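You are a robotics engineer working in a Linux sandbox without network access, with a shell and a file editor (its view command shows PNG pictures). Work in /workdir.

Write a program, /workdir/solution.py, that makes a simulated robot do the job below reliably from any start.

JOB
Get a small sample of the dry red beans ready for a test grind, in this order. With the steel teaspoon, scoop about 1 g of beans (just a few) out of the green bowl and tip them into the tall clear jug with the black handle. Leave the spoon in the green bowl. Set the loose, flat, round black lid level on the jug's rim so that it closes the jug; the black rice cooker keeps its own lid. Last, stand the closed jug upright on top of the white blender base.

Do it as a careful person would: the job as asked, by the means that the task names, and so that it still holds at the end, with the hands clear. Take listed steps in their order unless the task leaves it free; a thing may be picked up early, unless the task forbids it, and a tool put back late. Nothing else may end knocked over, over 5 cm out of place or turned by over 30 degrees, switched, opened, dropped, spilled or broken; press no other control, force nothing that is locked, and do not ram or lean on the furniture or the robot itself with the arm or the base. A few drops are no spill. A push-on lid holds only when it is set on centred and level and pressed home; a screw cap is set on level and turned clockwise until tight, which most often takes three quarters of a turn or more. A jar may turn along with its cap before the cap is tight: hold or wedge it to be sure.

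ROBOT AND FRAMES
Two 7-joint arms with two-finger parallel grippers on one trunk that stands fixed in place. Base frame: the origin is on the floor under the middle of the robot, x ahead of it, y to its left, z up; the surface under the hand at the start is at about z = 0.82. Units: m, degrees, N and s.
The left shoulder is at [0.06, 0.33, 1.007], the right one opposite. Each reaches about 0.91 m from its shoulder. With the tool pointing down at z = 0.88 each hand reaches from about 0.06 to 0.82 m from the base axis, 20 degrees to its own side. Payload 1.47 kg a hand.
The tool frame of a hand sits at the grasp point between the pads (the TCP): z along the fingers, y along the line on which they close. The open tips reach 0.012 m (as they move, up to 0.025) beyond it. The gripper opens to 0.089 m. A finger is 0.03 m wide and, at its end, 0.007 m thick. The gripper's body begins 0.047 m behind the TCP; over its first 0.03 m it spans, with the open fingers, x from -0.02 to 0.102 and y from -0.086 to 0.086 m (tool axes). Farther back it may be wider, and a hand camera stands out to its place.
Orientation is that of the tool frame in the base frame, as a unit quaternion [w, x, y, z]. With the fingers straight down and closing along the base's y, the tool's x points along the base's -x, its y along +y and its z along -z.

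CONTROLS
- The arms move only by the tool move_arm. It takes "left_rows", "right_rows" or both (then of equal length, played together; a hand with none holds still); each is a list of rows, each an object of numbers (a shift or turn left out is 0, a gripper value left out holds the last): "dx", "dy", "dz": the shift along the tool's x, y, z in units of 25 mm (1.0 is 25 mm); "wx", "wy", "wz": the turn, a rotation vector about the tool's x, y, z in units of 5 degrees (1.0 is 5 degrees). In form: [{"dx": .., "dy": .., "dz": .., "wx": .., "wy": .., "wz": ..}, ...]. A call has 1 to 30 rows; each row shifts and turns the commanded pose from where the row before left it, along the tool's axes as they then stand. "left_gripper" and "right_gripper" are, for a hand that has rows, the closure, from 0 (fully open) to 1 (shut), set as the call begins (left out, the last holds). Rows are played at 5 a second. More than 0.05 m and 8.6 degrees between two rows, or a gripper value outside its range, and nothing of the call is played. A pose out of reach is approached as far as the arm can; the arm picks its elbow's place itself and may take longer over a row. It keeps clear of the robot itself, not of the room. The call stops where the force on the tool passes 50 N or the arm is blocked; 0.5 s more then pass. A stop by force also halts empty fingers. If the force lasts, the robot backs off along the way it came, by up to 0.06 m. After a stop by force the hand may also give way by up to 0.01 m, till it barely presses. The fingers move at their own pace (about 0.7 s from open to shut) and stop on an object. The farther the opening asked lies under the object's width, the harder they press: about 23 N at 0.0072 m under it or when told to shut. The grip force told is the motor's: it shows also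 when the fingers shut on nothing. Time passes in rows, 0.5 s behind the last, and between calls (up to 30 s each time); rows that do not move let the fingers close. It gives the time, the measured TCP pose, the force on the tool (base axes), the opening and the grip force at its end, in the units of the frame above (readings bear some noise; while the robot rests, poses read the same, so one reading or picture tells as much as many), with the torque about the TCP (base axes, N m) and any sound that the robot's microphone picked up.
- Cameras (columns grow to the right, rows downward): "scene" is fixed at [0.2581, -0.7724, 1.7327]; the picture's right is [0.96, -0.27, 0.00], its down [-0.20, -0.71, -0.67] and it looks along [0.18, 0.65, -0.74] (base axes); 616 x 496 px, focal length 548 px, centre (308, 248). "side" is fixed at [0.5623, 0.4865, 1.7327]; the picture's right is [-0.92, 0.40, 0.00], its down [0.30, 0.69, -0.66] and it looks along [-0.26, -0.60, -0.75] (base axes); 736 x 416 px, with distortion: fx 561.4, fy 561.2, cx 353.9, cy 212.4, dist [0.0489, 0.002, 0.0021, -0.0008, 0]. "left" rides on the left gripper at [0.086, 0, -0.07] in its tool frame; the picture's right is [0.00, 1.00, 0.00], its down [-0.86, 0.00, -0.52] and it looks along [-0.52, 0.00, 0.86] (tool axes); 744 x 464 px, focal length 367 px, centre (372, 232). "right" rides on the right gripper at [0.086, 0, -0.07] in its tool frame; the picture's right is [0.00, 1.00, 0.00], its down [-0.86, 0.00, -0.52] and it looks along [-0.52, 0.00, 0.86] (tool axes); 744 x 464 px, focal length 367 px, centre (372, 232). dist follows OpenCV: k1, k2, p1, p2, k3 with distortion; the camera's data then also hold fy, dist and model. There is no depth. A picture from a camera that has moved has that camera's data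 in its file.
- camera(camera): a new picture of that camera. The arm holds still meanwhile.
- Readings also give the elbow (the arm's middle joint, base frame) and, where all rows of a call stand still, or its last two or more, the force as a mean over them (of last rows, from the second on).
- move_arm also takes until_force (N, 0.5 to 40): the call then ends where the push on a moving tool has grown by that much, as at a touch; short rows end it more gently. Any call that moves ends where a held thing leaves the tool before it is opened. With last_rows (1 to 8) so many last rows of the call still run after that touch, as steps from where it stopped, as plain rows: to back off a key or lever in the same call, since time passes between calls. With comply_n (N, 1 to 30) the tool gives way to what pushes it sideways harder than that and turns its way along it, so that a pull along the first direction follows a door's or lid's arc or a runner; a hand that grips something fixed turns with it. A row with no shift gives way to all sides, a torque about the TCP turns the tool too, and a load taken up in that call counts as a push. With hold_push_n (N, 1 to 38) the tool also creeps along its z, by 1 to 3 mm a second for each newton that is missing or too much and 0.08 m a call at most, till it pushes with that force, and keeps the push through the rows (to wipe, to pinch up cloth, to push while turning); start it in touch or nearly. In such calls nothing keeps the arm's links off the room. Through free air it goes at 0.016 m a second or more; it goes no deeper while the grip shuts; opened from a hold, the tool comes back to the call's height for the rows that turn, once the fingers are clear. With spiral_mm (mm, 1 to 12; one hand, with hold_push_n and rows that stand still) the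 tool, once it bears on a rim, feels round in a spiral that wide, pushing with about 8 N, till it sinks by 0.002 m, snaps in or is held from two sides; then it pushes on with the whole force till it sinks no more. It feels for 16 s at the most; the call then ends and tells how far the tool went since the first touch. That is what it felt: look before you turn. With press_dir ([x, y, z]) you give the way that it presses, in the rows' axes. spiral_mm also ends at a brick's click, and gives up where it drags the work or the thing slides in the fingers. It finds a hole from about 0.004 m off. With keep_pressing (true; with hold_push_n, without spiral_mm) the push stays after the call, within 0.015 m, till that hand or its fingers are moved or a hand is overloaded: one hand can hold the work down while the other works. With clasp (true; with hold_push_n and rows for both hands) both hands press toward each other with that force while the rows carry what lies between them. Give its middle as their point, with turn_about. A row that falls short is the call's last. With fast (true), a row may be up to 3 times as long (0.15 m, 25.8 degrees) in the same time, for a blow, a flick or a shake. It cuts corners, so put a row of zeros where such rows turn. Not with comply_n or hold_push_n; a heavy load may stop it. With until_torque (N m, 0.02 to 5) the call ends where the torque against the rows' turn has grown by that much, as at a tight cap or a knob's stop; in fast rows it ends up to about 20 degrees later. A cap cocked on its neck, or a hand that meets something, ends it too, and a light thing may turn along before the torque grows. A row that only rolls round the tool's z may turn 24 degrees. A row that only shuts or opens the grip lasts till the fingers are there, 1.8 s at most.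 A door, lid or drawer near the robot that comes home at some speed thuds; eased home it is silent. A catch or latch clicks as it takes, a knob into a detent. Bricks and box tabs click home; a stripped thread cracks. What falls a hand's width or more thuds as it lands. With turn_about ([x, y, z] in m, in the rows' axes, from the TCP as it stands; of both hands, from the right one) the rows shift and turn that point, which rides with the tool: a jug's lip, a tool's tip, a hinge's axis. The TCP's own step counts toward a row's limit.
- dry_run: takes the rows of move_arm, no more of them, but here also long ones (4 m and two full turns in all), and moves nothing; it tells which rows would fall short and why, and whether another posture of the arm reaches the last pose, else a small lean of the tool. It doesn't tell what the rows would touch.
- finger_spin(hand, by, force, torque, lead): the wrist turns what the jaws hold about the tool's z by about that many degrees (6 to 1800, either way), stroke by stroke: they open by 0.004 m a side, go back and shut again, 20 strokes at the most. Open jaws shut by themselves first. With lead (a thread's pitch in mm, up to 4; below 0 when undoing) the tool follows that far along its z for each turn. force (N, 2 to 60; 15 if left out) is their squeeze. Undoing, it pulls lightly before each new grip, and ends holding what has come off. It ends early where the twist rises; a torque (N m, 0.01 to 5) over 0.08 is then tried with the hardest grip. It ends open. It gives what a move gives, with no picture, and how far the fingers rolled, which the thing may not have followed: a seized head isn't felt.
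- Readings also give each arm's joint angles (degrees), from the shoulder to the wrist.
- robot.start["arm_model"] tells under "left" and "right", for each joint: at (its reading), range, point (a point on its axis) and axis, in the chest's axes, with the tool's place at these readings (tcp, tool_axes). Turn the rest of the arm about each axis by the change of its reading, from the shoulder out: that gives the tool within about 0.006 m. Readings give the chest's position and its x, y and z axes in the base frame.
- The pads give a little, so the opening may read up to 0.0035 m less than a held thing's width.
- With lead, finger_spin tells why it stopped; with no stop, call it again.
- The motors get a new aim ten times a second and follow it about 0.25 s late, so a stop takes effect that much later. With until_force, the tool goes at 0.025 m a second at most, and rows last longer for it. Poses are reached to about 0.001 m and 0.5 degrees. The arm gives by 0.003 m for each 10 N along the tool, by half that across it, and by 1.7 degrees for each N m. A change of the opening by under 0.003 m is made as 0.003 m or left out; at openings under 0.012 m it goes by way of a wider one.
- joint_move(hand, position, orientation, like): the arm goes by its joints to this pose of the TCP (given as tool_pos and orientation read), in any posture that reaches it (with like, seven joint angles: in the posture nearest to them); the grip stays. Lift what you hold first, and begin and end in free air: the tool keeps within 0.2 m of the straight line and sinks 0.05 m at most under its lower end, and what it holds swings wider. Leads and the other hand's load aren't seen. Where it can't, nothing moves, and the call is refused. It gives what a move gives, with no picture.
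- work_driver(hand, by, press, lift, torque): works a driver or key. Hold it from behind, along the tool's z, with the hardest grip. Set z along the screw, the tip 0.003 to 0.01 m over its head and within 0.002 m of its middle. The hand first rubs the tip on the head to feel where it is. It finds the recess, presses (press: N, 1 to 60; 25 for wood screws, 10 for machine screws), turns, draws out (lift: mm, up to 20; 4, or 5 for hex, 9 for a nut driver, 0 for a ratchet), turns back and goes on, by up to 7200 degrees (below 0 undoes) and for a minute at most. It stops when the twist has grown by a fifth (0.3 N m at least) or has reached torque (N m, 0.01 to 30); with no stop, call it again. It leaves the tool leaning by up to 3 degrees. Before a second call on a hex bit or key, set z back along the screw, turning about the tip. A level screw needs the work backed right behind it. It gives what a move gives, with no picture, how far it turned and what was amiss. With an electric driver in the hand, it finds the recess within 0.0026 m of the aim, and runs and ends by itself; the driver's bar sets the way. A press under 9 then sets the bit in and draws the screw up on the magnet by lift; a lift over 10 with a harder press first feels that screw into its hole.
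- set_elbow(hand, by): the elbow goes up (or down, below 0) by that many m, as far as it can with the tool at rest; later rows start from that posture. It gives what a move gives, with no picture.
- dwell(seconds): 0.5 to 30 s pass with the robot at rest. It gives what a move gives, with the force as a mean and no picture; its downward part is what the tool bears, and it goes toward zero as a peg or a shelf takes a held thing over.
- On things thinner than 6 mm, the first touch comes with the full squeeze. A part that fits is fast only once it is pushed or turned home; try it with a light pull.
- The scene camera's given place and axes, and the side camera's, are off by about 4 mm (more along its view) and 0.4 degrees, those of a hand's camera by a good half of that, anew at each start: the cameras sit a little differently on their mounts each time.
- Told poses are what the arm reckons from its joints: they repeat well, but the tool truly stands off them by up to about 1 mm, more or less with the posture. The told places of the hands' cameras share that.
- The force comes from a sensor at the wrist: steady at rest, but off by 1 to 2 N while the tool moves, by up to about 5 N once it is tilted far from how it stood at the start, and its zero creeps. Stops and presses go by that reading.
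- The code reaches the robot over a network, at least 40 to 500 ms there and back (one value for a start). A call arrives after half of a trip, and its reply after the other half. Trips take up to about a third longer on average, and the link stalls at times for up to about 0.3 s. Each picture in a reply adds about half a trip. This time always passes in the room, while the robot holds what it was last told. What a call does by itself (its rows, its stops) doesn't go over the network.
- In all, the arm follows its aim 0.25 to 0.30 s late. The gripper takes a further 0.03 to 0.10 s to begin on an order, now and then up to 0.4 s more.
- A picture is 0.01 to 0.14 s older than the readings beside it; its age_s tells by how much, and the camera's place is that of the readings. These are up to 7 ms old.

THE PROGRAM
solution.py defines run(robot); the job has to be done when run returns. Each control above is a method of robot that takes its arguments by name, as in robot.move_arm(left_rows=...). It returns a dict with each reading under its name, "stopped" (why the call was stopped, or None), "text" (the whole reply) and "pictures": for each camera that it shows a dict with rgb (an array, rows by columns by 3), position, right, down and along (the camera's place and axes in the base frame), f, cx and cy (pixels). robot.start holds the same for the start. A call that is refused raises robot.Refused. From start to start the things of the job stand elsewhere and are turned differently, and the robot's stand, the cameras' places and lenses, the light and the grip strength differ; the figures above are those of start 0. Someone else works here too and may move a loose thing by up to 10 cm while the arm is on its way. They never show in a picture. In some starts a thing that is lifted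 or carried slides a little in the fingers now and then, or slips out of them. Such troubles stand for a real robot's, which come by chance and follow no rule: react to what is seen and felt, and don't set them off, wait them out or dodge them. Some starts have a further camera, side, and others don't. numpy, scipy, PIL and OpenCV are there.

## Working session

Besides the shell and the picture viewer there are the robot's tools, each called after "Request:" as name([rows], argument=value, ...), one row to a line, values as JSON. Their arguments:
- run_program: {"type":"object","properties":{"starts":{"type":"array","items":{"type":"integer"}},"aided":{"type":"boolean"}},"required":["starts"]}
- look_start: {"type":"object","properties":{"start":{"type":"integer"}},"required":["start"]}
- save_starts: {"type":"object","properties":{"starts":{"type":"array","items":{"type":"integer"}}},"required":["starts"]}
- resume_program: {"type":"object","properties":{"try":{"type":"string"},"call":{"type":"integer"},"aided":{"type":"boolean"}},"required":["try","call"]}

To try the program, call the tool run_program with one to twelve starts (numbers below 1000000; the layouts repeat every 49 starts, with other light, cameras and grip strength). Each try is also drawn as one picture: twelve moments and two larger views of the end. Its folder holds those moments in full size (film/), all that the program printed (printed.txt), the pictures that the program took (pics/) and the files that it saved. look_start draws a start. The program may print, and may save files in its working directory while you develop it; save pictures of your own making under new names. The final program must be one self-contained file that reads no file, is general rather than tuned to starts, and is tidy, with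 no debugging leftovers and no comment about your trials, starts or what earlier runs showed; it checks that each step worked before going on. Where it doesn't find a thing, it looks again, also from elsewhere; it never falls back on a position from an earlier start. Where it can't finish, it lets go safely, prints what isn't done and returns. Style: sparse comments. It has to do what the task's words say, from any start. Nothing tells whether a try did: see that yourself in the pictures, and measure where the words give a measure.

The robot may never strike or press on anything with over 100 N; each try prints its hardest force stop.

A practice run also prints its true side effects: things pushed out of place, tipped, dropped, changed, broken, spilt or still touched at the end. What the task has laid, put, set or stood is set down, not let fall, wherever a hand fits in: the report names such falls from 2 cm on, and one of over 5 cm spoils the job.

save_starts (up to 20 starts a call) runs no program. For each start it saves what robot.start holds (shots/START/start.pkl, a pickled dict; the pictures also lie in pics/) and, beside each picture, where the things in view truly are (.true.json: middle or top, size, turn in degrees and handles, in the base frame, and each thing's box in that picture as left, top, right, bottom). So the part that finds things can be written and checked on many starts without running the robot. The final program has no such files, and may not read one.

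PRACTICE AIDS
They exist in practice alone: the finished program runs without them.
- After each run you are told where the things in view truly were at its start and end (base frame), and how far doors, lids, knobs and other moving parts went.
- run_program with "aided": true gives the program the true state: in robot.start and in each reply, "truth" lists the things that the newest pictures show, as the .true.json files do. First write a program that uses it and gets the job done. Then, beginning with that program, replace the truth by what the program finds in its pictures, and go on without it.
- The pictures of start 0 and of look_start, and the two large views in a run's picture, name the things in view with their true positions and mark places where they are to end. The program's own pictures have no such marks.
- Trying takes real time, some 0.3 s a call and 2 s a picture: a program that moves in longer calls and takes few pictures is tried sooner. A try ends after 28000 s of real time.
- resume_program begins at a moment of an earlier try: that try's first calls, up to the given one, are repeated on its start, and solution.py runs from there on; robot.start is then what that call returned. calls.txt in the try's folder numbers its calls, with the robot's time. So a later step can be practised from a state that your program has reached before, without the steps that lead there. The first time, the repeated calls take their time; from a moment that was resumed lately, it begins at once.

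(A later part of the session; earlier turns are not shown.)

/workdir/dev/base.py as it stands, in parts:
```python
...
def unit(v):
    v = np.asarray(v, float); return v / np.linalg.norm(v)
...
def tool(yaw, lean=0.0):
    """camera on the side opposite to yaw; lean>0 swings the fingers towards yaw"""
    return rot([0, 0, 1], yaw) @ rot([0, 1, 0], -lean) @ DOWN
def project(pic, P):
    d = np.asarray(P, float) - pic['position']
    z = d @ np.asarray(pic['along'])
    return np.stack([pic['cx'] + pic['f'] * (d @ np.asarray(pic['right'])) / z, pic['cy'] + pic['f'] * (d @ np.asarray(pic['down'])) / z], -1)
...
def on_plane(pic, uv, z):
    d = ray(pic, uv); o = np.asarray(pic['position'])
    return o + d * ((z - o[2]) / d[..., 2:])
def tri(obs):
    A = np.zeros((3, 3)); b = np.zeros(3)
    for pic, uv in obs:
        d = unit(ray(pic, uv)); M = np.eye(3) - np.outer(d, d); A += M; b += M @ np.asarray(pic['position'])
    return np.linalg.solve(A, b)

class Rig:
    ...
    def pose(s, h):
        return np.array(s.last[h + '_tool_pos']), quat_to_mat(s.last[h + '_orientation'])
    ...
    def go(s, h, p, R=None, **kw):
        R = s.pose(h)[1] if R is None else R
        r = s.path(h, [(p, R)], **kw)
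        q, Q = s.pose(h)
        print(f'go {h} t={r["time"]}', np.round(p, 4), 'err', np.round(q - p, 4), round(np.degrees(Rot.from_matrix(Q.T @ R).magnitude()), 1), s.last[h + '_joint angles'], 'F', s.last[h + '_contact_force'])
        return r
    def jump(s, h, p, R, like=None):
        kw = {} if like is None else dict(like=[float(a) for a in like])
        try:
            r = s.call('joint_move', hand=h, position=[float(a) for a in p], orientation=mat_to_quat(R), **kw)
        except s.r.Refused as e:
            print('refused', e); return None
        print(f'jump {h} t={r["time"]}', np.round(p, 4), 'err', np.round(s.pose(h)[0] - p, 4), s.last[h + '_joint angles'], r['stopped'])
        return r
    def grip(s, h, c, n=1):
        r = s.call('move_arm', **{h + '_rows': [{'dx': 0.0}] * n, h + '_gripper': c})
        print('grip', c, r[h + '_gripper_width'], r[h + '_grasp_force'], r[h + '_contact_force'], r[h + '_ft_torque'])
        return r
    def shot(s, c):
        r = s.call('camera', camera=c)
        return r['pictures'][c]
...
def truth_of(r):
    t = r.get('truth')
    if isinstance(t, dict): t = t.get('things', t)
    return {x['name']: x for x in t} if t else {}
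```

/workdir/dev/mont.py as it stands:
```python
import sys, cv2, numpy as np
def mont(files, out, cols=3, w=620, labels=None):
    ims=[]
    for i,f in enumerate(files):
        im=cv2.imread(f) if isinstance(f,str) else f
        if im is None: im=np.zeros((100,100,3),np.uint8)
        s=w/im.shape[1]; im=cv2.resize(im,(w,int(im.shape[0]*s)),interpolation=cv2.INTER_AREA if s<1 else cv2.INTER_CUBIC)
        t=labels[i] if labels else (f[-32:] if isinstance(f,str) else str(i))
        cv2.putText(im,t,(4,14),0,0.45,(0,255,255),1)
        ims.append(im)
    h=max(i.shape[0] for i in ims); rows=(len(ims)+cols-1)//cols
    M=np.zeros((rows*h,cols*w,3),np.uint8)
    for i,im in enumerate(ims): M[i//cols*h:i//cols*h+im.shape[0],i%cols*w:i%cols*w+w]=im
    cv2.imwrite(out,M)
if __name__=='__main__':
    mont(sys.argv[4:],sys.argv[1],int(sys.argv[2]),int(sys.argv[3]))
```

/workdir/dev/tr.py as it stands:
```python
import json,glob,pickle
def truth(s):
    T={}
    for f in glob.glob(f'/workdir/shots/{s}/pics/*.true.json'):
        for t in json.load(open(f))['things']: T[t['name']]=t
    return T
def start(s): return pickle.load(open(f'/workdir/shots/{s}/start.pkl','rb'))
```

View /workdir/tmp/m.png

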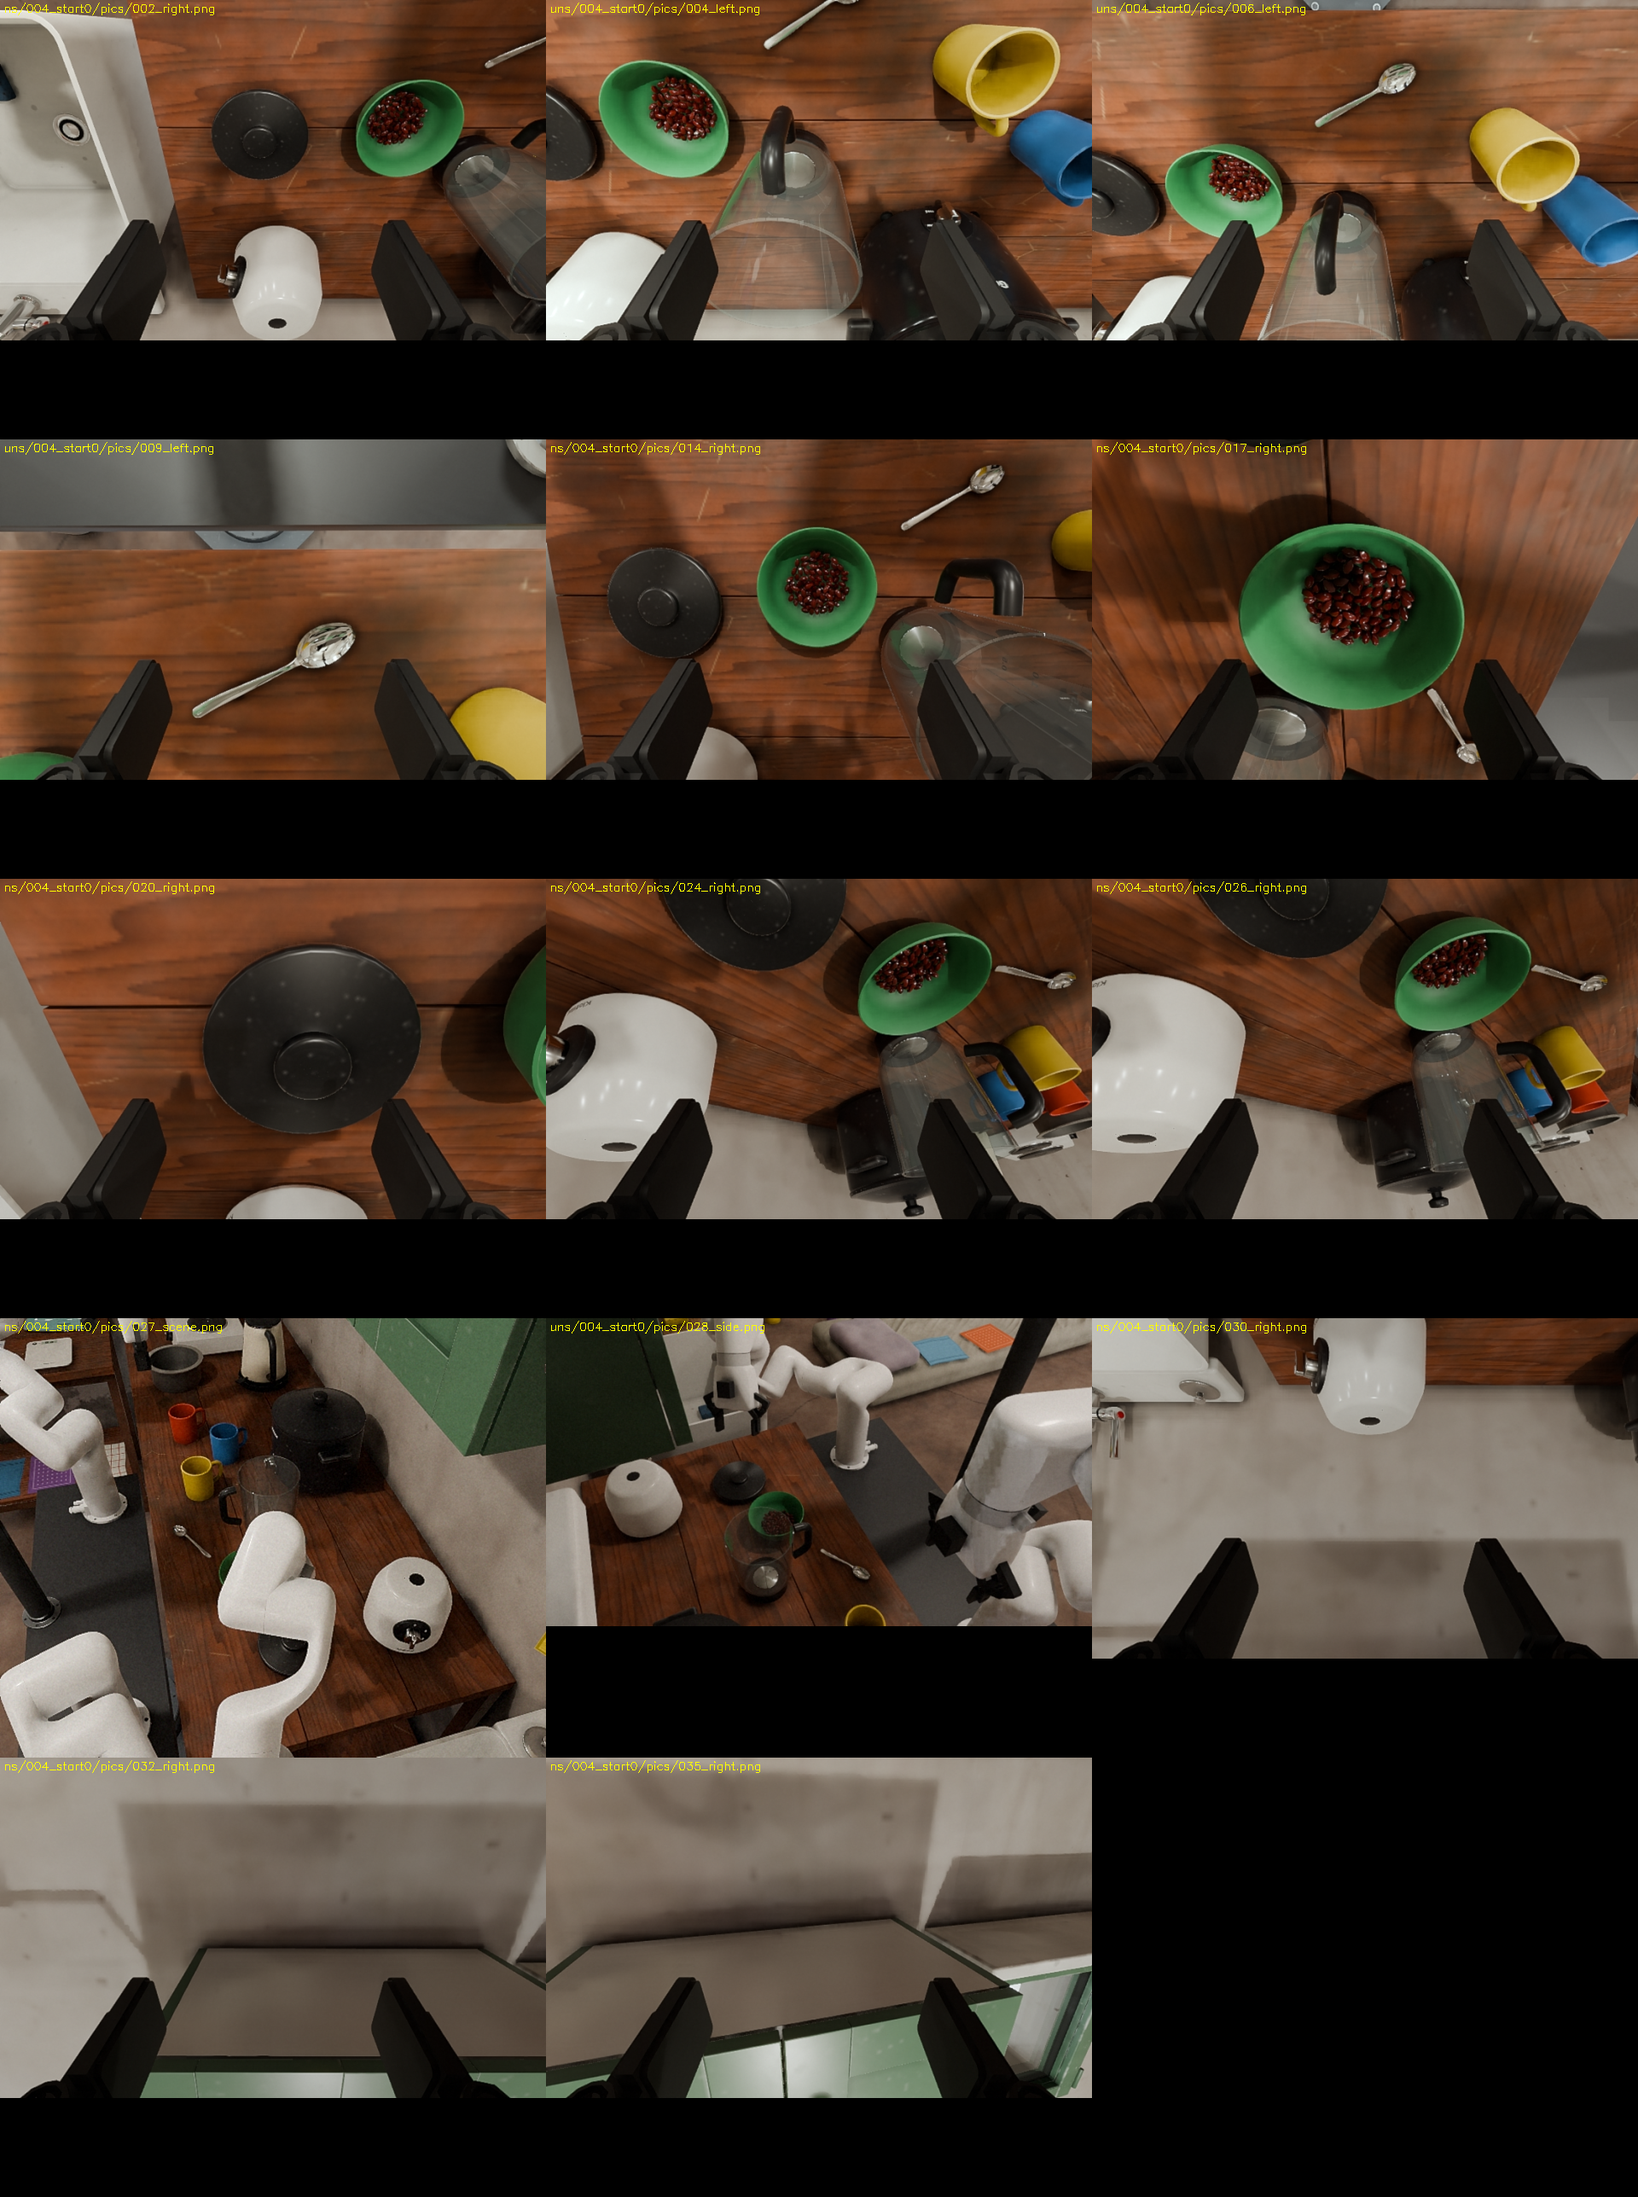

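```bash
cd /workdir; cat > dev/kin.py <<'E'
class Chain:
    def __init__(s, m, chest):
        s.at = np.array(m['at']); s.rng = np.array(m['range'], float)
        s.pt = np.array(m['point']) + chest; s.ax = np.array(m['axis']); s.ax /= np.linalg.norm(s.ax, axis=1)[:, None]
        s.tcp = np.array(m['tcp']) + chest; s.R = Rot.from_matrix(np.array(m['tool_axes']).T).as_matrix()
    def fk(s, q):
        R = np.eye(3); t = np.zeros(3); P = []; A = []
        for i in range(7):
            P.append(R @ s.pt[i] + t); A.append(R @ s.ax[i])
            Ri = Rot.from_rotvec(s.ax[i] * np.radians(q[i] - s.at[i])).as_matrix()
            t = R @ (s.pt[i] - Ri @ s.pt[i]) + t; R = R @ Ri
        return R @ s.tcp + t, R @ s.R, np.array(P), np.array(A)
E
cat > dev/util.py <<'E'
import sys, os, glob
sys.path.insert(0,'/workdir/dev')
from base import *
from tr import *
from mont import mont
np.set_printoptions(precision=4, suppress=True, linewidth=170)
def load(path):
    path=path[:-4] if path.endswith('.png') else path
    d=json.load(open(path+'.json'))
    for k in ('position','right','down','along'): d[k]=np.array(d[k])
    d['rgb']=cv2.imread(path+'.png')[:,:,::-1].copy()
    return d
def crop(im,box,s,out=None,grid=20):
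    x0,y0,x1,y1=box
    c=cv2.resize(np.ascontiguousarray(im[y0:y1,x0:x1,::-1]),None,fx=s,fy=s,interpolation=cv2.INTER_CUBIC)
    if grid:
        for x in range((x0//grid+1)*grid,x1,grid):
            X=int((x-x0+.5)*s); cv2.line(c,(X,0),(X,8),(0,255,255),1); cv2.putText(c,str(x),(X-10,20),0,0.35,(0,255,255),1)
        for y in range((y0//grid+1)*grid,y1,grid):
            Y=int((y-y0+.5)*s); cv2.line(c,(0,Y),(8,Y),(0,255,255),1); cv2.putText(c,str(y),(10,Y+4),0,0.35,(0,255,255),1)
    if out: cv2.imwrite(out,c)
    return c
E
python3 - <<'E'
exec(open('/workdir/dev/util.py').read()); exec(open('/workdir/dev/kin.py').read())
d=start(0)
for h in ('left','right'):
    c=Chain(d['arm_model'][h],np.array(d['chest position']))
    p,R,P,A=c.fk(np.zeros(7)); print(h,p,R,P,A,sep='\n')
for q in ([109.9, -105.8, -39.5, 131.2, -65.7, 112.5, -158.9],[108.4, -107.1, -41.0, 132.7, -65.8, 109.3, -162.8],[154.9, -115.8, -40.2, 127.7, -82.4, 143.9, -175.6]):
    p,R,P,A=c.fk(q); print(p,P[2:],sep='\n')
p=load('runs/004_start0/pics/032_right');p2=load('runs/004_start0/pics/035_right')
k=744/551
print('cupboard back corner',tri([(p,np.array([483,1965-1773])*k),(p2,np.array([900-551,1935-1773])*k)]))
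print('cupboard back corner',tri([(p,np.array([208,1965-1773])*k),(p2,np.array([598-551,1962-1773])*k)]))
print('front',tri([(p,np.array([358,2088-1773])*k),(p2,np.array([788-551,2057-1773])*k)]), )
s=load('runs/004_start0/pics/027_scene'); s2=load('runs/004_start0/pics/028_side')
for z in (1.4,1.42,1.44): print(on_plane(s,np.array([469,153.]),z), on_plane(p2,np.array([1030-551,2012-1773])*k,z))
print('table corner',on_plane(s,np.array([581,409.]),0.82),on_plane(s,np.array([213,495.]),0.82),on_plane(s,np.array([150,100.]),0.82))
E
python3 dev/mont.py tmp/m.png 2 800 runs/004_start0/pics/027_scene.png runs/004_start0/pics/028_side.png
```

```text
left
[-0.0413  0.33    1.8895]
[[-1.     -0.0001 -0.0001]
 [ 0.0001 -1.      0.    ]
 [-0.0001  0.      1.    ]]
[[ 0.0599  0.33    1.0071]
 [ 0.0599  0.33    1.0071]
 [ 0.0599  0.33    1.3001]
 [ 0.1123  0.33    1.3001]
 [ 0.0348  0.3301  1.6427]
 [ 0.0348  0.3301  1.6427]
 [-0.0413  0.33    1.7397]]
[[ 0.      0.     -1.    ]
 [ 0.0001  1.      0.    ]
 [ 0.0001  0.     -1.    ]
 [ 0.      1.     -0.    ]
 [ 0.     -0.     -1.    ]
 [ 0.0001  1.      0.    ]
 [ 0.0001 -0.     -1.    ]]
right
[-0.041  -0.3299  1.8894]
[[-1.     -0.0002 -0.0001]
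 [ 0.0002 -1.      0.    ]
 [-0.0001  0.      1.    ]]
[[ 0.0599 -0.33    1.0071]
 [ 0.0599 -0.33    1.0071]
 [ 0.0599 -0.33    1.3001]
 [ 0.1124 -0.33    1.3001]
 [ 0.0349 -0.3299  1.6426]
 [ 0.0349 -0.3299  1.6426]
 [-0.041  -0.3299  1.7396]]
[[ 0.      0.      1.    ]
 [ 0.0001  1.      0.    ]
 [-0.      0.      1.    ]
 [ 0.      1.     -0.    ]
 [-0.     -0.      1.    ]
 [ 0.0001  1.      0.    ]
 [-0.0001  0.      1.    ]]
[ 0.4195 -0.2813  1.0498]
[[ 0.1558 -0.5951  0.9273]
 [ 0.191  -0.5941  0.9663]
 [ 0.3429 -0.4369  1.2411]
 [ 0.3429 -0.4369  1.2411]
 [ 0.391  -0.3381  1.1855]]
[ 0.4206 -0.2741  1.0463]
[[ 0.1483 -0.5957  0.9209]
 [ 0.1846 -0.5959  0.9588]
 [ 0.3425 -0.438   1.2299]
 [ 0.3425 -0.438   1.2299]
 [ 0.3912 -0.3369  1.1791]]
[ 0.385  -0.1442  0.9527]
[[ 0.2988 -0.4419  0.8795]
 [ 0.329  -0.4186  0.9157]
 [ 0.3912 -0.2209  1.1991]
 [ 0.3912 -0.2209  1.1991]
 [ 0.3852 -0.1448  1.1025]]
cupboard back corner [0.8453 0.1316 1.42  ]
cupboard back corner [ 0.8465 -0.4383  1.4203]
front [ 0.6991 -0.1468  1.5781]
[ 0.5228 -0.4036  1.4   ] [0.5222 0.1046 1.4   ]
[ 0.5069 -0.4258  1.42  ] [0.5435 0.1368 1.42  ]
[ 0.4909 -0.448   1.44  ] [0.5648 0.1689 1.44  ]
table corner [ 0.8431 -0.4768  0.82  ] [ 0.1907 -0.4478  0.82  ] [0.1843 0.7231 0.82  ]
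```

View /workdir/tmp/m.png

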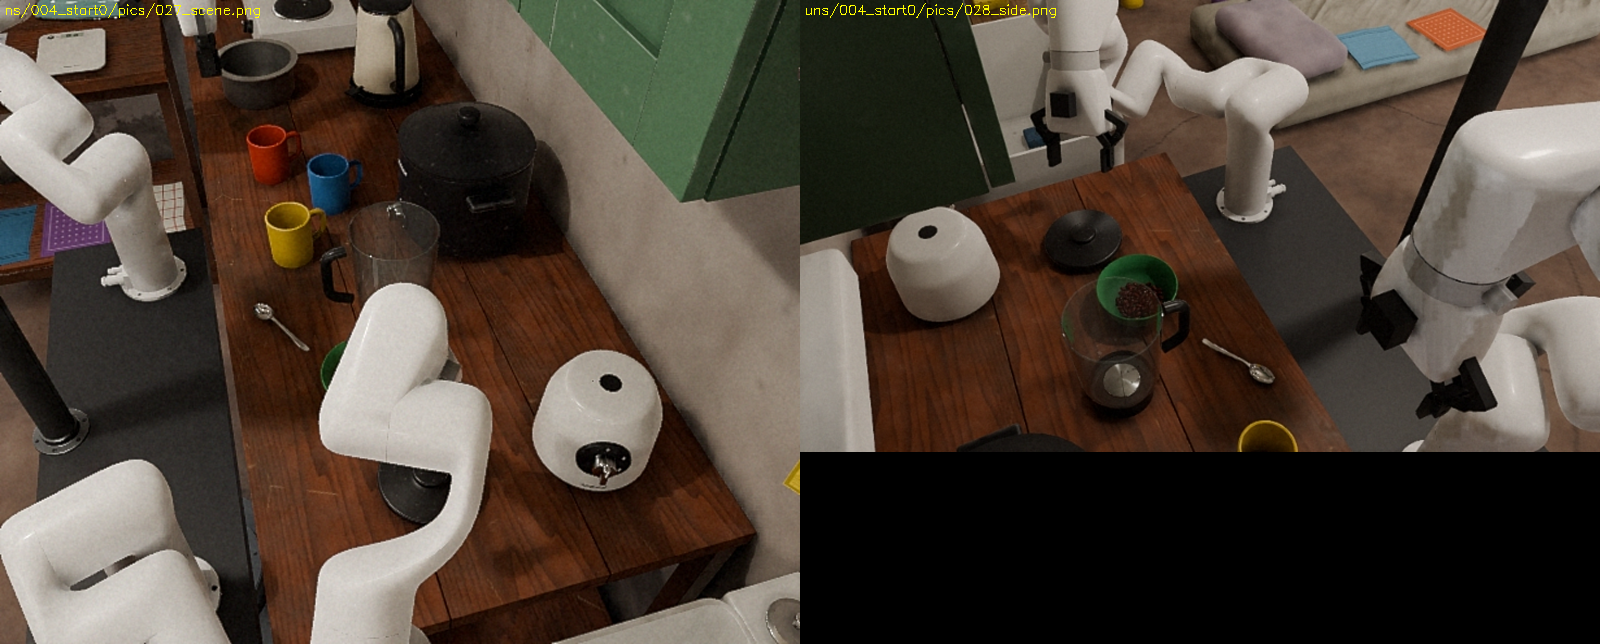

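```bash
cd /workdir; python3 - <<'E'
exec(open('/workdir/dev/util.py').read())
a=load('runs/004_start0/pics/017_right'); b=load('runs/004_start0/pics/009_left'); c=load('runs/004_start0/pics/014_right')
A=crop(a['rgb'],(270,130,460,300),4)
# rectified spoon
def rect(pic,c,yaw,z,w,h,res):
    u=np.array([np.cos(np.radians(yaw)),np.sin(np.radians(yaw)),0]); v=np.array([u[1],-u[0],0])
    X,Y=np.meshgrid((np.arange(int(w/res))*res-w/2),(np.arange(int(h/res))*res-h/2))
    P=np.array([c[0],c[1],z])+X[...,None]*u+Y[...,None]*v
    uv=project(pic,P).astype(np.float32)
    return cv2.remap(pic['rgb'][:,:,::-1].copy(),uv[...,0],uv[...,1],cv2.INTER_CUBIC)
B=rect(b,(0.279,0.057),121,0.827,0.16,0.05,0.0002)
for x in range(0,800,50): cv2.line(B,(x,0),(x,10),(0,255,255),1)
for y in range(25,250,25): cv2.line(B,(0,y),(10,y),(0,255,255),1)
J=crop(c['rgb'],(440,210,744,464),2.6)
M=np.zeros((940,1600,3),np.uint8); M[:A.shape[0],:A.shape[1]]=A; M[690:940,:800]=B; M[:J.shape[0],800:800+J.shape[1]]=J
cv2.imwrite('tmp/m.png',M)
print(a['position'],a['along'],c['position'])
E
```

```text
[ 0.3832 -0.2188  1.02  ] [-0.0009  0.5212 -0.8534] [ 0.3529 -0.114   1.1957]
```

View /workdir/tmp/m.png

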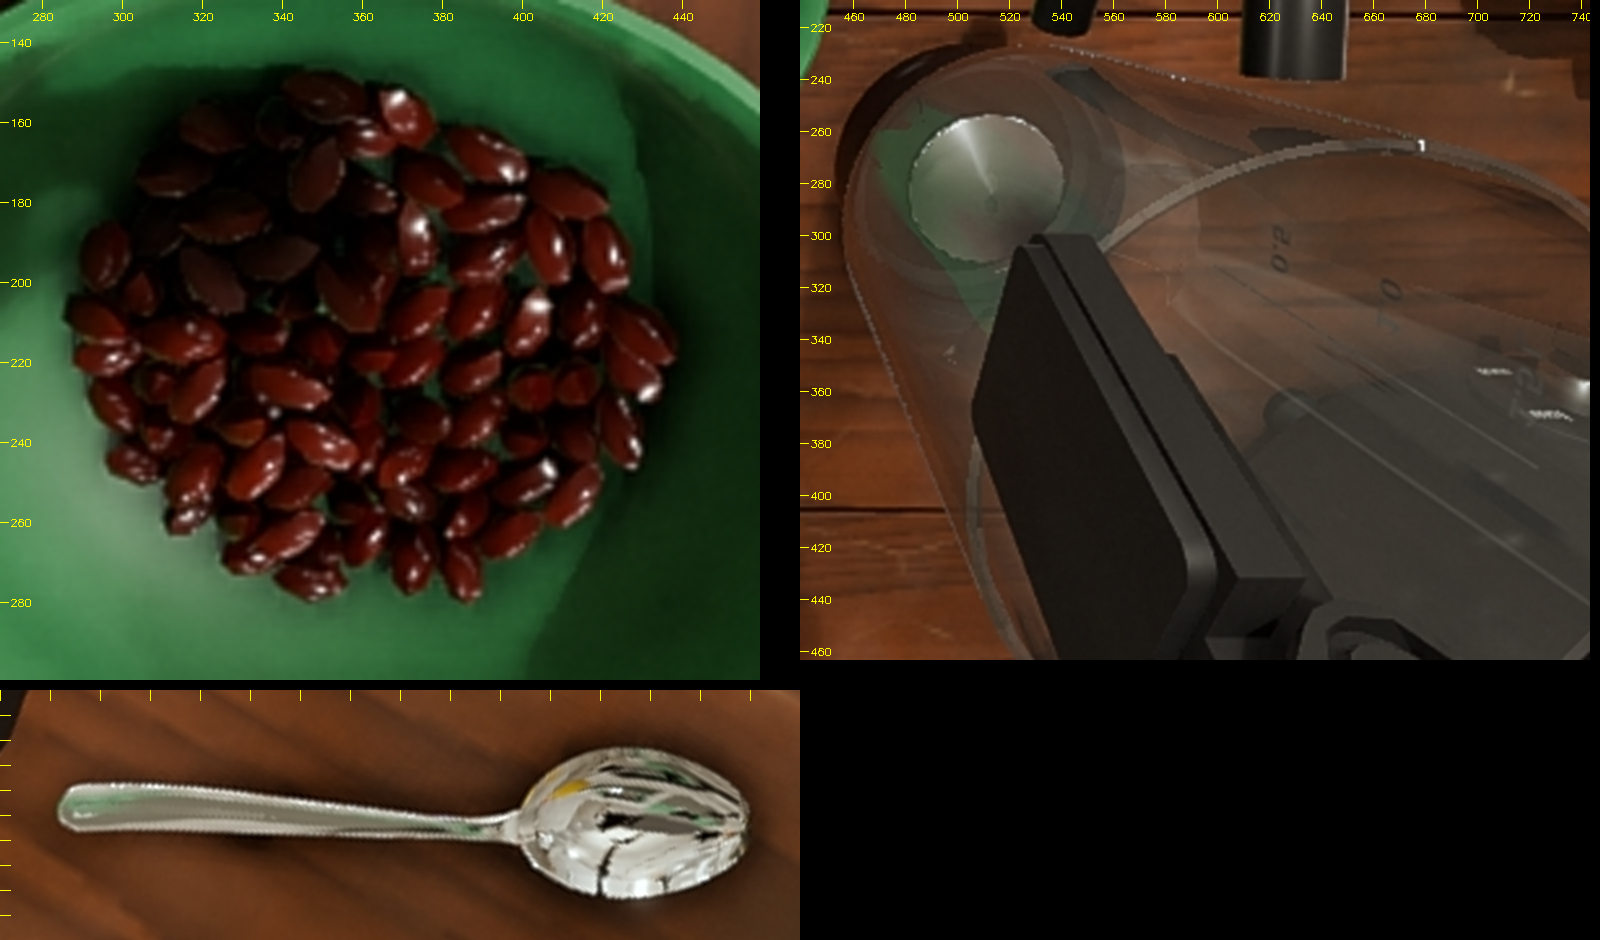

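```bash
cd /workdir; cat > dev/kin.py <<'E'
def skew(a):
    return np.array([[0, -a[2], a[1]], [a[2], 0, -a[0]], [-a[1], a[0], 0]])

class Chain:
    def __init__(s, m, chest):
        s.at = np.radians(m['at']); s.lo, s.hi = np.radians(m['range']).T
        s.pt = np.array(m['point']) + chest; s.ax = np.array([unit(a) for a in m['axis']])
        s.K = np.array([skew(a) for a in s.ax])
        s.tcp = np.array(m['tcp']) + chest; s.R = Rot.from_matrix(np.array(m['tool_axes']).T).as_matrix()
    def fk(s, q):
        q = np.atleast_2d(q); n = len(q)
        R = np.broadcast_to(np.eye(3), (n, 3, 3)); t = np.zeros((n, 3)); P = np.empty((n, 7, 3)); A = np.empty((n, 7, 3))
        for i in range(7):
            P[:, i] = R @ s.pt[i] + t; A[:, i] = R @ s.ax[i]
            a = (q[:, i] - s.at[i])[:, None, None]
            R = R @ (np.eye(3) + np.sin(a) * s.K[i] + (1 - np.cos(a)) * (s.K[i] @ s.K[i]))
            t = P[:, i] - R @ s.pt[i]
        return R @ s.tcp + t, R @ s.R, P, A
    def solve(s, q, p, R, steps=6, w=np.ones(7), pull=0.0):
        for _ in range(steps):
            x, X, P, A = s.fk(q)
            e = np.c_[p - x, 0.3 * Rot.from_matrix(R @ X.transpose(0, 2, 1)).as_rotvec()]
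            J = np.concatenate([np.cross(A, x[:, None] - P), 0.3 * A], 2).transpose(0, 2, 1) * w
            dq = w * (J.transpose(0, 2, 1) @ np.linalg.solve(J @ J.transpose(0, 2, 1) + 1e-5 * np.eye(6), e[..., None]))[..., 0]
            q = np.clip(q + dq / np.maximum(1, np.abs(dq).max(1, keepdims=True) / 0.4), s.lo, s.hi)
        return q, np.linalg.norm(e, axis=1)
E
python3 - <<'E'
exec(open('/workdir/dev/util.py').read()); exec(open('/workdir/dev/kin.py').read())
d=start(0)
seqs={'left':[d['left_joint angles'],[35.1, -14.2, 5.8, 109.9, 1.4, 84.3, -139.4],[38.6, -27.1, 10.3, 123.7, 4.6, 82.9, -132.7],[39.9, -12.6, 5.5, 137.3, 16.0, 70.6, -142.2],[38.9, -32.6, 6.9, 116.0, 4.2, 96.2, -134.4],[35.9, -47.7, -10.8, 114.0, -8.4, 112.7, -155.0]],
'right':[d['right_joint angles'],[69.5, -50.1, -31.5, 117.1, -24.8, 106.9, -139.6],[84.6, 5.7, -62.2, 90.3, 12.5, 105.6, -156.9],[153.6, -113.9, -43.1, 127.7, -82.1, 140.4, -175.5],[154.9, -115.8, -40.2, 127.7, -82.4, 143.9, -175.6],[104.6, -97.4, -58.3, 134.1, -72.1, 117.9, -118.4],[113.9, -77.6, -42.9, 110.1, -56.2, 126.6, -119.3],[109.9, -105.8, -39.5, 131.2, -65.7, 112.5, -158.9],[108.4, -107.1, -41.0, 132.7, -65.8, 109.3, -162.8],[98.5, -91.4, -27.0, 146.0, -83.0, 103.4, -119.6],[97.3, -96.6, -22.5, 153.9, -105.5, 91.6, -120.8],[114.0, -77.3, -26.4, 140.3, -105.0, 86.1, -114.2]]}
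for h,S in seqs.items():
    c=Chain(d['arm_model'][h],np.array(d['chest position']))
    S=np.radians(S)
    for a,b in zip(S,S[1:]):
        p0,R0,_,_=c.fk(a); p1,R1,P1,_=c.fk(b); q=a[None]
        w=Rot.from_matrix(R0[0].T@R1[0]).as_rotvec()
        for t in np.linspace(0,1,30)[1:]:
            q,e=c.solve(q,p0[0]+t*(p1[0]-p0[0]),R0[0]@Rot.from_rotvec(w*t).as_matrix(),3)
        print(h,np.round(np.degrees(q[0]-b),1),np.round(c.fk(q)[2][0,3]-P1[0,3],3))
E
```

```text
left [ 0.2  0.  -0.2  0.  -0.1 -0.   0. ] [0. 0. 0.]
left [-0.1 -0.   0.1 -0.   0.1  0.  -0.1] [-0. -0. -0.]
left [-0.4 -0.   0.4 -0.   0.1  0.  -0.1] [-0. -0. -0.]
left [-0.6 -0.   0.4 -0.   0.2  0.  -0.3] [-0.001 -0.001 -0.   ]
left [ 0.3 -0.  -0.1 -0.  -0.1  0.   0.2] [ 0.001  0.001 -0.   ]
right [ 0. -0. -0. -0. -0.  0.  0.] [ 0. -0. -0.]
right [ 1.1  0.2 -1.3 -0.   0.2  0.1 -0.2] [-0.     0.001 -0.   ]
right [-22.8  28.7 -17.7   2.1  15.5 -32.2   0.5] [-0.046 -0.095  0.134]
right [-0.1  0.  -0.1  0.   0.  -0.1  0.6] [-0. -0.  0.]
right [ 15.4 -18.6  12.1  -1.3  -9.1  21.4   5.2] [ 0.055  0.051 -0.085]
right [ 0.1 -0.1  0.  -0.  -0.   0.1  0. ] [ 0.  0. -0.]
right [ 3.7 -2.7  2.5 -0.3 -1.8  3.7  1.5] [ 0.014  0.01  -0.012]
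right [ 1.8 -1.4  1.2 -0.2 -0.9  1.9  0.7] [ 0.007  0.005 -0.007]
right [ 0.2 -0.1  0.1 -0.  -0.1  0.3  0. ] [ 0.001  0.    -0.001]
right [-0.  0. -0. -0.  0. -0.  0.] [-0. -0.  0.]
right [ 0. -0.  0.  0. -0.  0. -0.] [ 0.  0. -0.]
```

```bash
cd /workdir; cat > dev/simple.py <<'E'
def best(g, h, poses, verbose=True):
    c = Chain(g.r.start['arm_model'][h], np.array(g.r.start['chest position'])) if 'arm_model' in g.r.start else g.chains[h]
    rs = np.random.RandomState(0)
    q = rs.uniform(np.radians([-30, -70, -90, 20, -170, -60, -170]), np.radians([130, 70, 90, 160, 170, 170, 170]), (200, 7))
    q, e = c.solve(q, *poses[0], 40); q = q[e < 1e-3]; q0 = q.copy()
    sc = np.full(len(q), 1e9); p, R = poses[0]
    for p1, R1 in poses:
        w = Rot.from_matrix(R.T @ R1).as_rotvec(); n = int(max(np.linalg.norm(np.array(p1) - p) / 0.03, np.linalg.norm(w) / 0.12)) + 1
        for t in np.arange(1, n + 1) / n:
            q, e = c.solve(q, p + t * (np.array(p1) - p), R @ Rot.from_rotvec(w * t).as_matrix(), 4)
            P = c.fk(q)[2]
            m = np.degrees(np.minimum(q - c.lo, c.hi - q)).min(1)
            sc = np.minimum(sc, np.minimum(m, 30) / 100 + np.minimum(P[:, 3, 2], 1.25) - e * 50 - 0.1 * (m < 8) - 2 * np.maximum(0, 0.2 - np.abs(P[:, 3, 1])) - 0.02 * np.abs(q[:, 2]) - 0.01 * np.abs(q[:, 4]))
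        p, R = np.array(p1), R1
    i = sc.argmax()
    if verbose: print('best', h, round(sc[i], 3), np.degrees(q0[i]).round(), np.degrees(q[i]).round())
    return np.degrees(q0[i])
def J(g, h, *poses):
    return g.jump(h, *poses[0], like=best(g, h, poses))
def touch(g, h, d, f=3.0, step=0.004):
    p, R = g.pose(h)
    r = g.path(h, [(p + d, R)], step=step, until_force=f)
    print('touch', g.pose(h)[0], r[h + '_contact_force'], r[h + '_ft_torque'], r['stopped'])
    return r
E
cat > dev/e2.py <<'E'
def run(robot):
    g = Rig(robot)
    # hand outline
    J(g, 'right', ([0.3, -0.2, 1.2], tool(90, 59)))
    J(g, 'left', ([0.3, 0.08, 1.12], tool(0)), ([0.3, 0.08, 1.12], tool(-90))); g.shot('right')
    g.go('left', [0.3, 0.08, 1.12], tool(-90)); g.shot('right')
    g.grip('left', 0.7); g.shot('right')
    g.grip('left', 1.0); g.shot('right'); g.shot('left')
    g.go('left', [0.3, 0.08, 1.12], tool(0)); g.shot('right')
    g.grip('left', 0.7)
    T = truth_of(robot.start); sp = T['teaspoon']; yaw = sp['yaw']
    u = np.array([np.cos(np.radians(yaw)), np.sin(np.radians(yaw)), 0])
    R = tool(yaw + 180, -30)
    at = np.array([*sp['centre'][:2], 0.82]) - 0.035 * u - 0.02 * R[:, 2]
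    J(g, 'right', ([0.3, -0.35, 1.2], tool(0)))
    J(g, 'left', (at + [0, 0, 0.25], R), (at, R))
    g.go('left', at + [0, 0, 0.06], R); g.shot('left')
    g.go('left', at + [0, 0, 0.03], R)
    touch(g, 'left', [0, 0, -0.04])
    g.shot('left')
    g.go('left', g.pose('left')[0] + [0, 0, 0.003], R)
    g.grip('left', 1.0); g.shot('left')
    g.go('left', g.pose('left')[0] + [0, 0, 0.3], R); g.shot('left')
    J(g, 'left', ([0.27, 0.02, 1.17], tool(180, -30)))
    J(g, 'right', ([0.3, -0.08, 1.19], tool(90, 59))); g.shot('right'); g.shot('left')
    g.go('right', [0.32, -0.06, 1.19]); g.shot('right')
    g.go('right', [0.32, -0.15, 1.19])
    J(g, 'left', ([0.25, 0.3, 1.2], tool(180, -30)))
    J(g, 'right', ([0.45, -0.17, 1.2], tool(90, 50)), ([0.45, -0.17, 0.98], tool(90, 50)))
    g.go('right', [0.43, -0.14, 1.06], tool(90, 55)); g.shot('right')
    g.go('right', [0.43, -0.15, 0.98], tool(90, 50)); g.shot('right')
    g.go('right', [0.43, -0.22, 0.98], tool(90, 50))
    g.go('right', [0.40, -0.22, 0.95], tool(90, 50)); g.shot('right')
    g.go('right', [0.3, -0.22, 1.2], tool(90, 50))
    J(g, 'right', ([0.28, -0.31, 1.15], tool(0, 40)), ([0.28, -0.31, 0.905], tool(0, 50)))
    g.go('right', [0.28, -0.31, 0.905], tool(0, 50)); g.shot('right')
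    g.go('right', [0.3, -0.31, 1.1], tool(0, 50))
    g.go('right', [0.52, -0.29, 1.02], tool(0, 55)); g.shot('right')
    g.go('right', [0.6, -0.29, 1.08], tool(0, 30)); g.shot('right')
E
cat dev/base.py dev/kin.py dev/simple.py dev/e2.py > solution.py
```

```text
(no output)
```

Request:
run_program(starts=[0], aided=true)

```text
start 0: the program ran to its end; ended at 88 s after 50 calls; force stops 2, the hardest at 74 N; side effects: none; picture: runs/005_start0/film.png
truly, at the start (base frame, m): teaspoon middle [0.279, 0.057, 0.827], turned 121.0 degrees; plastic bowl middle [0.39, -0.114, 0.85], turned 180.0 degrees; blender jug middle [0.445, 0.026, 0.923], turned 180.0 degrees; blender lid middle [0.416, -0.317, 0.839], turned -121.0 degrees; blender middle [0.685, -0.29, 0.895], turned -23.0 degrees; rice cooker lid middle [0.663, 0.246, 1.035], turned -90.0 degrees; plastic mug middle [0.348, 0.242, 0.868], turned 20.0 degrees; rice cooker heat dial middle [0.533, 0.246, 0.872], turned to 210.0 degrees (shut 210.0, open 0.0)
truly, at the end (base frame, m): teaspoon middle [0.279, 0.057, 0.827], turned 121.0 degrees; plastic bowl middle [0.39, -0.114, 0.85], turned 180.0 degrees; blender jug middle [0.445, 0.027, 0.923], turned 179.0 degrees; blender lid middle [0.416, -0.317, 0.839], turned -121.0 degrees; blender middle [0.685, -0.29, 0.895], turned -23.0 degrees; blender drive middle [0.685, -0.29, 0.966], turned to -0.0 degrees (shut 0.0, open 180.0); blender speed dial middle [0.648, -0.376, 0.905], turned to 0.0 degrees (shut 0.0, open 120.0); plastic mug middle [0.348, 0.242, 0.868], turned 20.0 degrees; plastic mug middle [0.448, 0.372, 0.868], turned 20.0 degrees; plastic mug middle [0.348, 0.502, 0.868], turned 20.0 degrees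; plug middle [0.792, -0.61, 0.873], turned -90.0 degrees; rice cooker heat dial middle [0.533, 0.246, 0.872], turned to 210.0 degrees (shut 210.0, open 0.0)
truly, parts that move: rice cooker heat dial turns from 210 (shut) to 0 (open) degrees: 210 at the start, 210 to 210 on the way, 210 at the end; blender drive turns from 0 (shut) to 180 (open) degrees: -0 at the start, -0 to -0 on the way, -0 at the end; blender speed dial turns from 0 (shut) to 120 (open) degrees: 0 at the start, 0 to 0 on the way, 0 at the end
 -1. 117. -29.  83.  75.] [ 74. -29.  -1. 117. -29.  83.  75.]
jump left t=46.7 [0.27 0.02 1.17] err [ 0.0004  0.     -0.0001] [70.0, -28.5, 2.5, 117.5, -27.6, 82.3, 73.8] None
best right 1.536 [ 14. -47.  -1. 139.  58.  78.  95.] [ 14. -47.  -1. 139.  58.  78.  95.]
jump right t=52.3 [ 0.3  -0.08  1.19] err [-0.0001  0.0003 -0.0005] [13.0, -46.7, -0.4, 138.8, 58.5, 78.1, 94.6] None
go right t=53.9 [ 0.32 -0.06  1.19] err [0.0001 0.0002 0.0004] 0.2 [13.7, -41.4, 1.7, 135.7, 60.2, 75.2, 93.8] F [-0.5, 0.9, -1.5]
go right t=55.6 [ 0.32 -0.15  1.19] err [-0.0004 -0.0005 -0.0008] 0.4 [10.1, -44.1, -10.6, 135.9, 51.9, 86.3, 89.3] F [-0.5, 1.3, -1.7]
best left 1.448 [ 23. -71.   0. 134. -11.  90.  20.] [ 23. -71.   0. 134. -11.  90.  20.]
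jump left t=62.6 [0.25 0.3  1.2 ] err [-0.0003 -0.0005 -0.0003] [34.1, -42.0, -1.7, 112.7, 163.2, -83.5, -149.5] None
best right 1.539 [ -7. -16.   2. 109.  50.  92.  85.] [ -6. -10.   4. 136.  56.  69.  60.]
jump right t=65.0 [ 0.45 -0.17  1.2 ] err [-0.0007 -0.0008  0.    ] [-5.7, -16.2, 0.9, 108.9, 50.0, 91.9, 84.9] None
go right t=67.3 [ 0.43 -0.14  1.06] err [0.0012 0.0006 0.0006] 0.1 [-3.3, -18.3, 3.4, 133.7, 58.8, 76.2, 68.5] F [-0.4, 0.8, -1.5]
go right t=69.0 [ 0.43 -0.15  0.98] err [ 0.0001  0.0004 -0.0003] 0.5 [-3.0, -13.8, 5.1, 139.7, 58.0, 67.4, 61.1] F [-0.2, 0.6, -1.5]
go right t=70.6 [ 0.43 -0.22  0.98] err [-0.0003 -0.0005  0.0007] 0.2 [-8.1, -12.9, -1.5, 137.9, 51.1, 74.5, 56.9] F [-0.4, 1.0, -1.4]
go right t=71.7 [ 0.4  -0.22  0.95] err [-0.0002 -0.0001 -0.0002] 0.5 [-8.3, -16.1, -1.5, 145.9, 52.2, 71.3, 53.3] F [-0.4, 0.9, -1.1]
go right t=74.2 [ 0.3  -0.22  1.2 ] err [ 0.0017 -0.0003  0.0001] 0.4 [-11.1, -41.5, -6.2, 126.7, 45.7, 105.6, 83.1] F [-0.1, 0.6, -1.1]
best right 1.023 [ 27. -51.  -0. 128. 161. -66.  29.] [ 19. -71.  21. 180. 167. -27.  43.]
jump right t=78.6 [ 0.28 -0.31  1.15] err [ 0.0005  0.0004 -0.0001] [27.6, -50.7, -0.1, 128.6, 161.0, -66.4, 29.4] None
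go right t=80.5 [ 0.28  -0.31   0.905] err [-0.0009 -0.0011  0.0428] 1.9 [20.8, -69.3, 13.3, 172.2, 162.1, -35.1, 41.5] F [-0.3, 0.9, -1.5]
go right t=83.2 [ 0.3  -0.31  1.1 ] err [ 0.0002 -0.0001 -0.0007] 0.4 [24.0, -59.4, 3.4, 144.6, 157.7, -50.7, 34.1] F [-0.2, 0.5, -1.8]
go right t=86.0 [ 0.52 -0.29  1.02] err [-0.0011 -0.0002  0.0016] 0.2 [-12.4, -19.5, 27.3, 136.4, 143.3, -9.7, 51.2] F [-0.3, 1.0, -1.9]
go right t=88.0 [ 0.6  -0.29  1.08] err [-0.0001 -0.0005  0.0001] 0.2 [-4.9, 17.9, 15.0, 75.4, 170.1, -57.7, 11.3] F [-0.6, 0.6, -0.7]
```

```bash
cd /workdir; cut -c1-260 runs/005_start0/printed.txt | head -30; ls runs/005_start0/pics/*.png | tail -n +5 | xargs -n1 basename | tr '\n' ' '; python3 dev/mont.py tmp/m.png 4 480 $(ls runs/005_start0/pics/*.png | tail -n +5)
```

```text
best right 1.54 [-21. -43.  -2. 132.  56. 109.  79.] [-21. -43.  -2. 132.  56. 109.  79.]
jump right t=5.2 [ 0.3 -0.2  1.2] err [ 0.0002  0.0007 -0.0005] [-19.2, -42.9, -2.4, 132.1, 55.7, 108.3, 79.6] None
best left 1.211 [142. -62. -46. 111. -44. 114. -86.] [ 160.  -77.  -40.  108.  -55.  130. -163.]
jump left t=8.2 [0.3  0.08 1.12] err [ 0.0004 -0.0002 -0.0007] [138.1, -58.5, -46.8, 111.2, -41.8, 111.0, -88.6] None
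go left t=11.7 [0.3  0.08 1.12] err [ 0.     -0.0004  0.0009] 0.4 [156.4, -74.5, -41.2, 108.5, -52.8, 126.8, -165.4] F [0.1, -0.2, -0.3]
grip 0.7 0.0268 0.1 [0.0, 0.0, -0.2] [0.0, 0.0, 0.0]
grip 1.0 0.0 17.9 [0.0, 0.0, -0.3] [0.0, 0.01, 0.0]
go left t=18.8 [0.3  0.08 1.12] err [-0.0002 -0.0001  0.    ] 0.4 [137.9, -58.8, -46.5, 111.4, -41.9, 110.8, -88.4] F [-0.1, -0.2, -0.3]
grip 0.7 0.0268 0.0 [0.1, 0.0, -0.4] [0.0, 0.01, 0.0]
best right 1.505 [  69.  -53.  -28.  108.  -26.  119. -142.] [  69.  -53.  -28.  108.  -26.  119. -142.]
jump right t=25.8 [ 0.3  -0.35  1.2 ] err [-0.0001  0.     -0.0001] [68.4, -52.9, -28.4, 108.0, -25.7, 118.9, -142.6] None
best left 1.392 [  -5.   45.   96.   81.  -32.  128. -151.] [ -10.   62.   83.  109.  -48.  100. -146.]
jump left t=29.6 [0.3022 0.0184 1.0873] err [ 0.0001  0.0001 -0.0003] [-5.4, 44.7, 95.5, 80.7, -31.4, 127.5, -151.2] None
STOP stopped in row 5 (left hand): the force on the tool passed its limit at 50 N (the readings are from after the stop); the commanded pose is now the measured one
go left t=31.3 [0.3022 0.0184 0.8973] err [-0.0018 -0.0001  0.0735] 0.7 [-10.5, 51.4, 92.0, 98.7, -36.4, 113.0, -148.9] F [0.5, -0.9, 0.1]
STOP stopped in row 3 (left hand): the force on the tool passed its limit at 74 N (the readings are from after the stop); the commanded pose is now the measured one
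go left t=32.9 [0.3022 0.0184 0.8673] err [-0.0072 -0.0069  0.0949] 4.7 [-10.9, 49.7, 92.7, 102.3, -38.6, 109.5, -146.3] F [-0.1, -1.1, -0.9]
STOP stopped in row 5 (left hand): the force on the tool changed by as much as was asked; the commanded pose now lies on the row's line, as far along as the tool got
touch [0.2937 0.0104 0.9528] [0.4, -0.9, -0.2] [0.13, 0.05, -0.01] stopped in row 5 (left hand): the force on the tool changed by as much as was asked; the commanded pose now lies on the row's line, as far along as the tool got
go left t=36.5 [0.2937 0.0104 0.9558] err [-0.0002 -0.0006  0.0001] 0.5 [-10.0, 51.7, 91.2, 100.7, -37.0, 109.9, -147.8] F [-1.5, -2.1, 1.5]
grip 1.0 0.0 17.4 [0.6, -0.9, -0.3] [0.14, 0.09, -0.01]
go left t=40.7 [0.2937 0.0107 1.2558] err [-0.0006 -0.0001 -0.0394] 0.2 [35.2, 40.5, 74.7, 26.3, -41.0, 156.5, -162.4] F [0.7, -0.8, -0.4]
best left 1.545 [ 74. -29.  -1. 117. -29.  83.  75.] [ 74. -29.  -1. 117. -29.  83.  75.]
jump left t=46.7 [0.27 0.02 1.17] err [ 0.0004  0.     -0.0001] [70.0, -28.5, 2.5, 117.5, -27.6, 82.3, 73.8] None
best right 1.536 [ 14. -47.  -1. 139.  58.  78.  95.] [ 14. -47.  -1. 139.  58.  78.  95.]
jump right t=52.3 [ 0.3  -0.08  1.19] err [-0.0001  0.0003 -0.0005] [13.0, -46.7, -0.4, 138.8, 58.5, 78.1, 94.6] None
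go right t=53.9 [ 0.32 -0.06  1.19] err [0.0001 0.0002 0.0004] 0.2 [13.7, -41.4, 1.7, 135.7, 60.2, 75.2, 93.8] F [-0.5, 0.9, -1.5]
go right t=55.6 [ 0.32 -0.15  1.19] err [-0.0004 -0.0005 -0.0008] 0.4 [10.1, -44.1, -10.6, 135.9, 51.9, 86.3, 89.3] F [-0.5, 1.3, -1.7]
best left 1.448 [ 23. -71.   0. 134. -11.  90.  20.] [ 23. -71.   0. 134. -11.  90.  20.]
jump left t=62.6 [0.25 0.3  1.2 ] err [-0.0003 -0.0005 -0.0003] [34.1, -42.0, -1.7, 112.7, 163.2, -83.5, -149.5] None
004_right.png 007_right.png 009_right.png 011_right.png 012_left.png 015_right.png 022_left.png 025_left.png 029_left.png 031_left.png 036_right.png 037_left.png 039_right.png 045_right.png 048_right.png 051_right.png 057_right.png 061_right.png 063_right.png 
```

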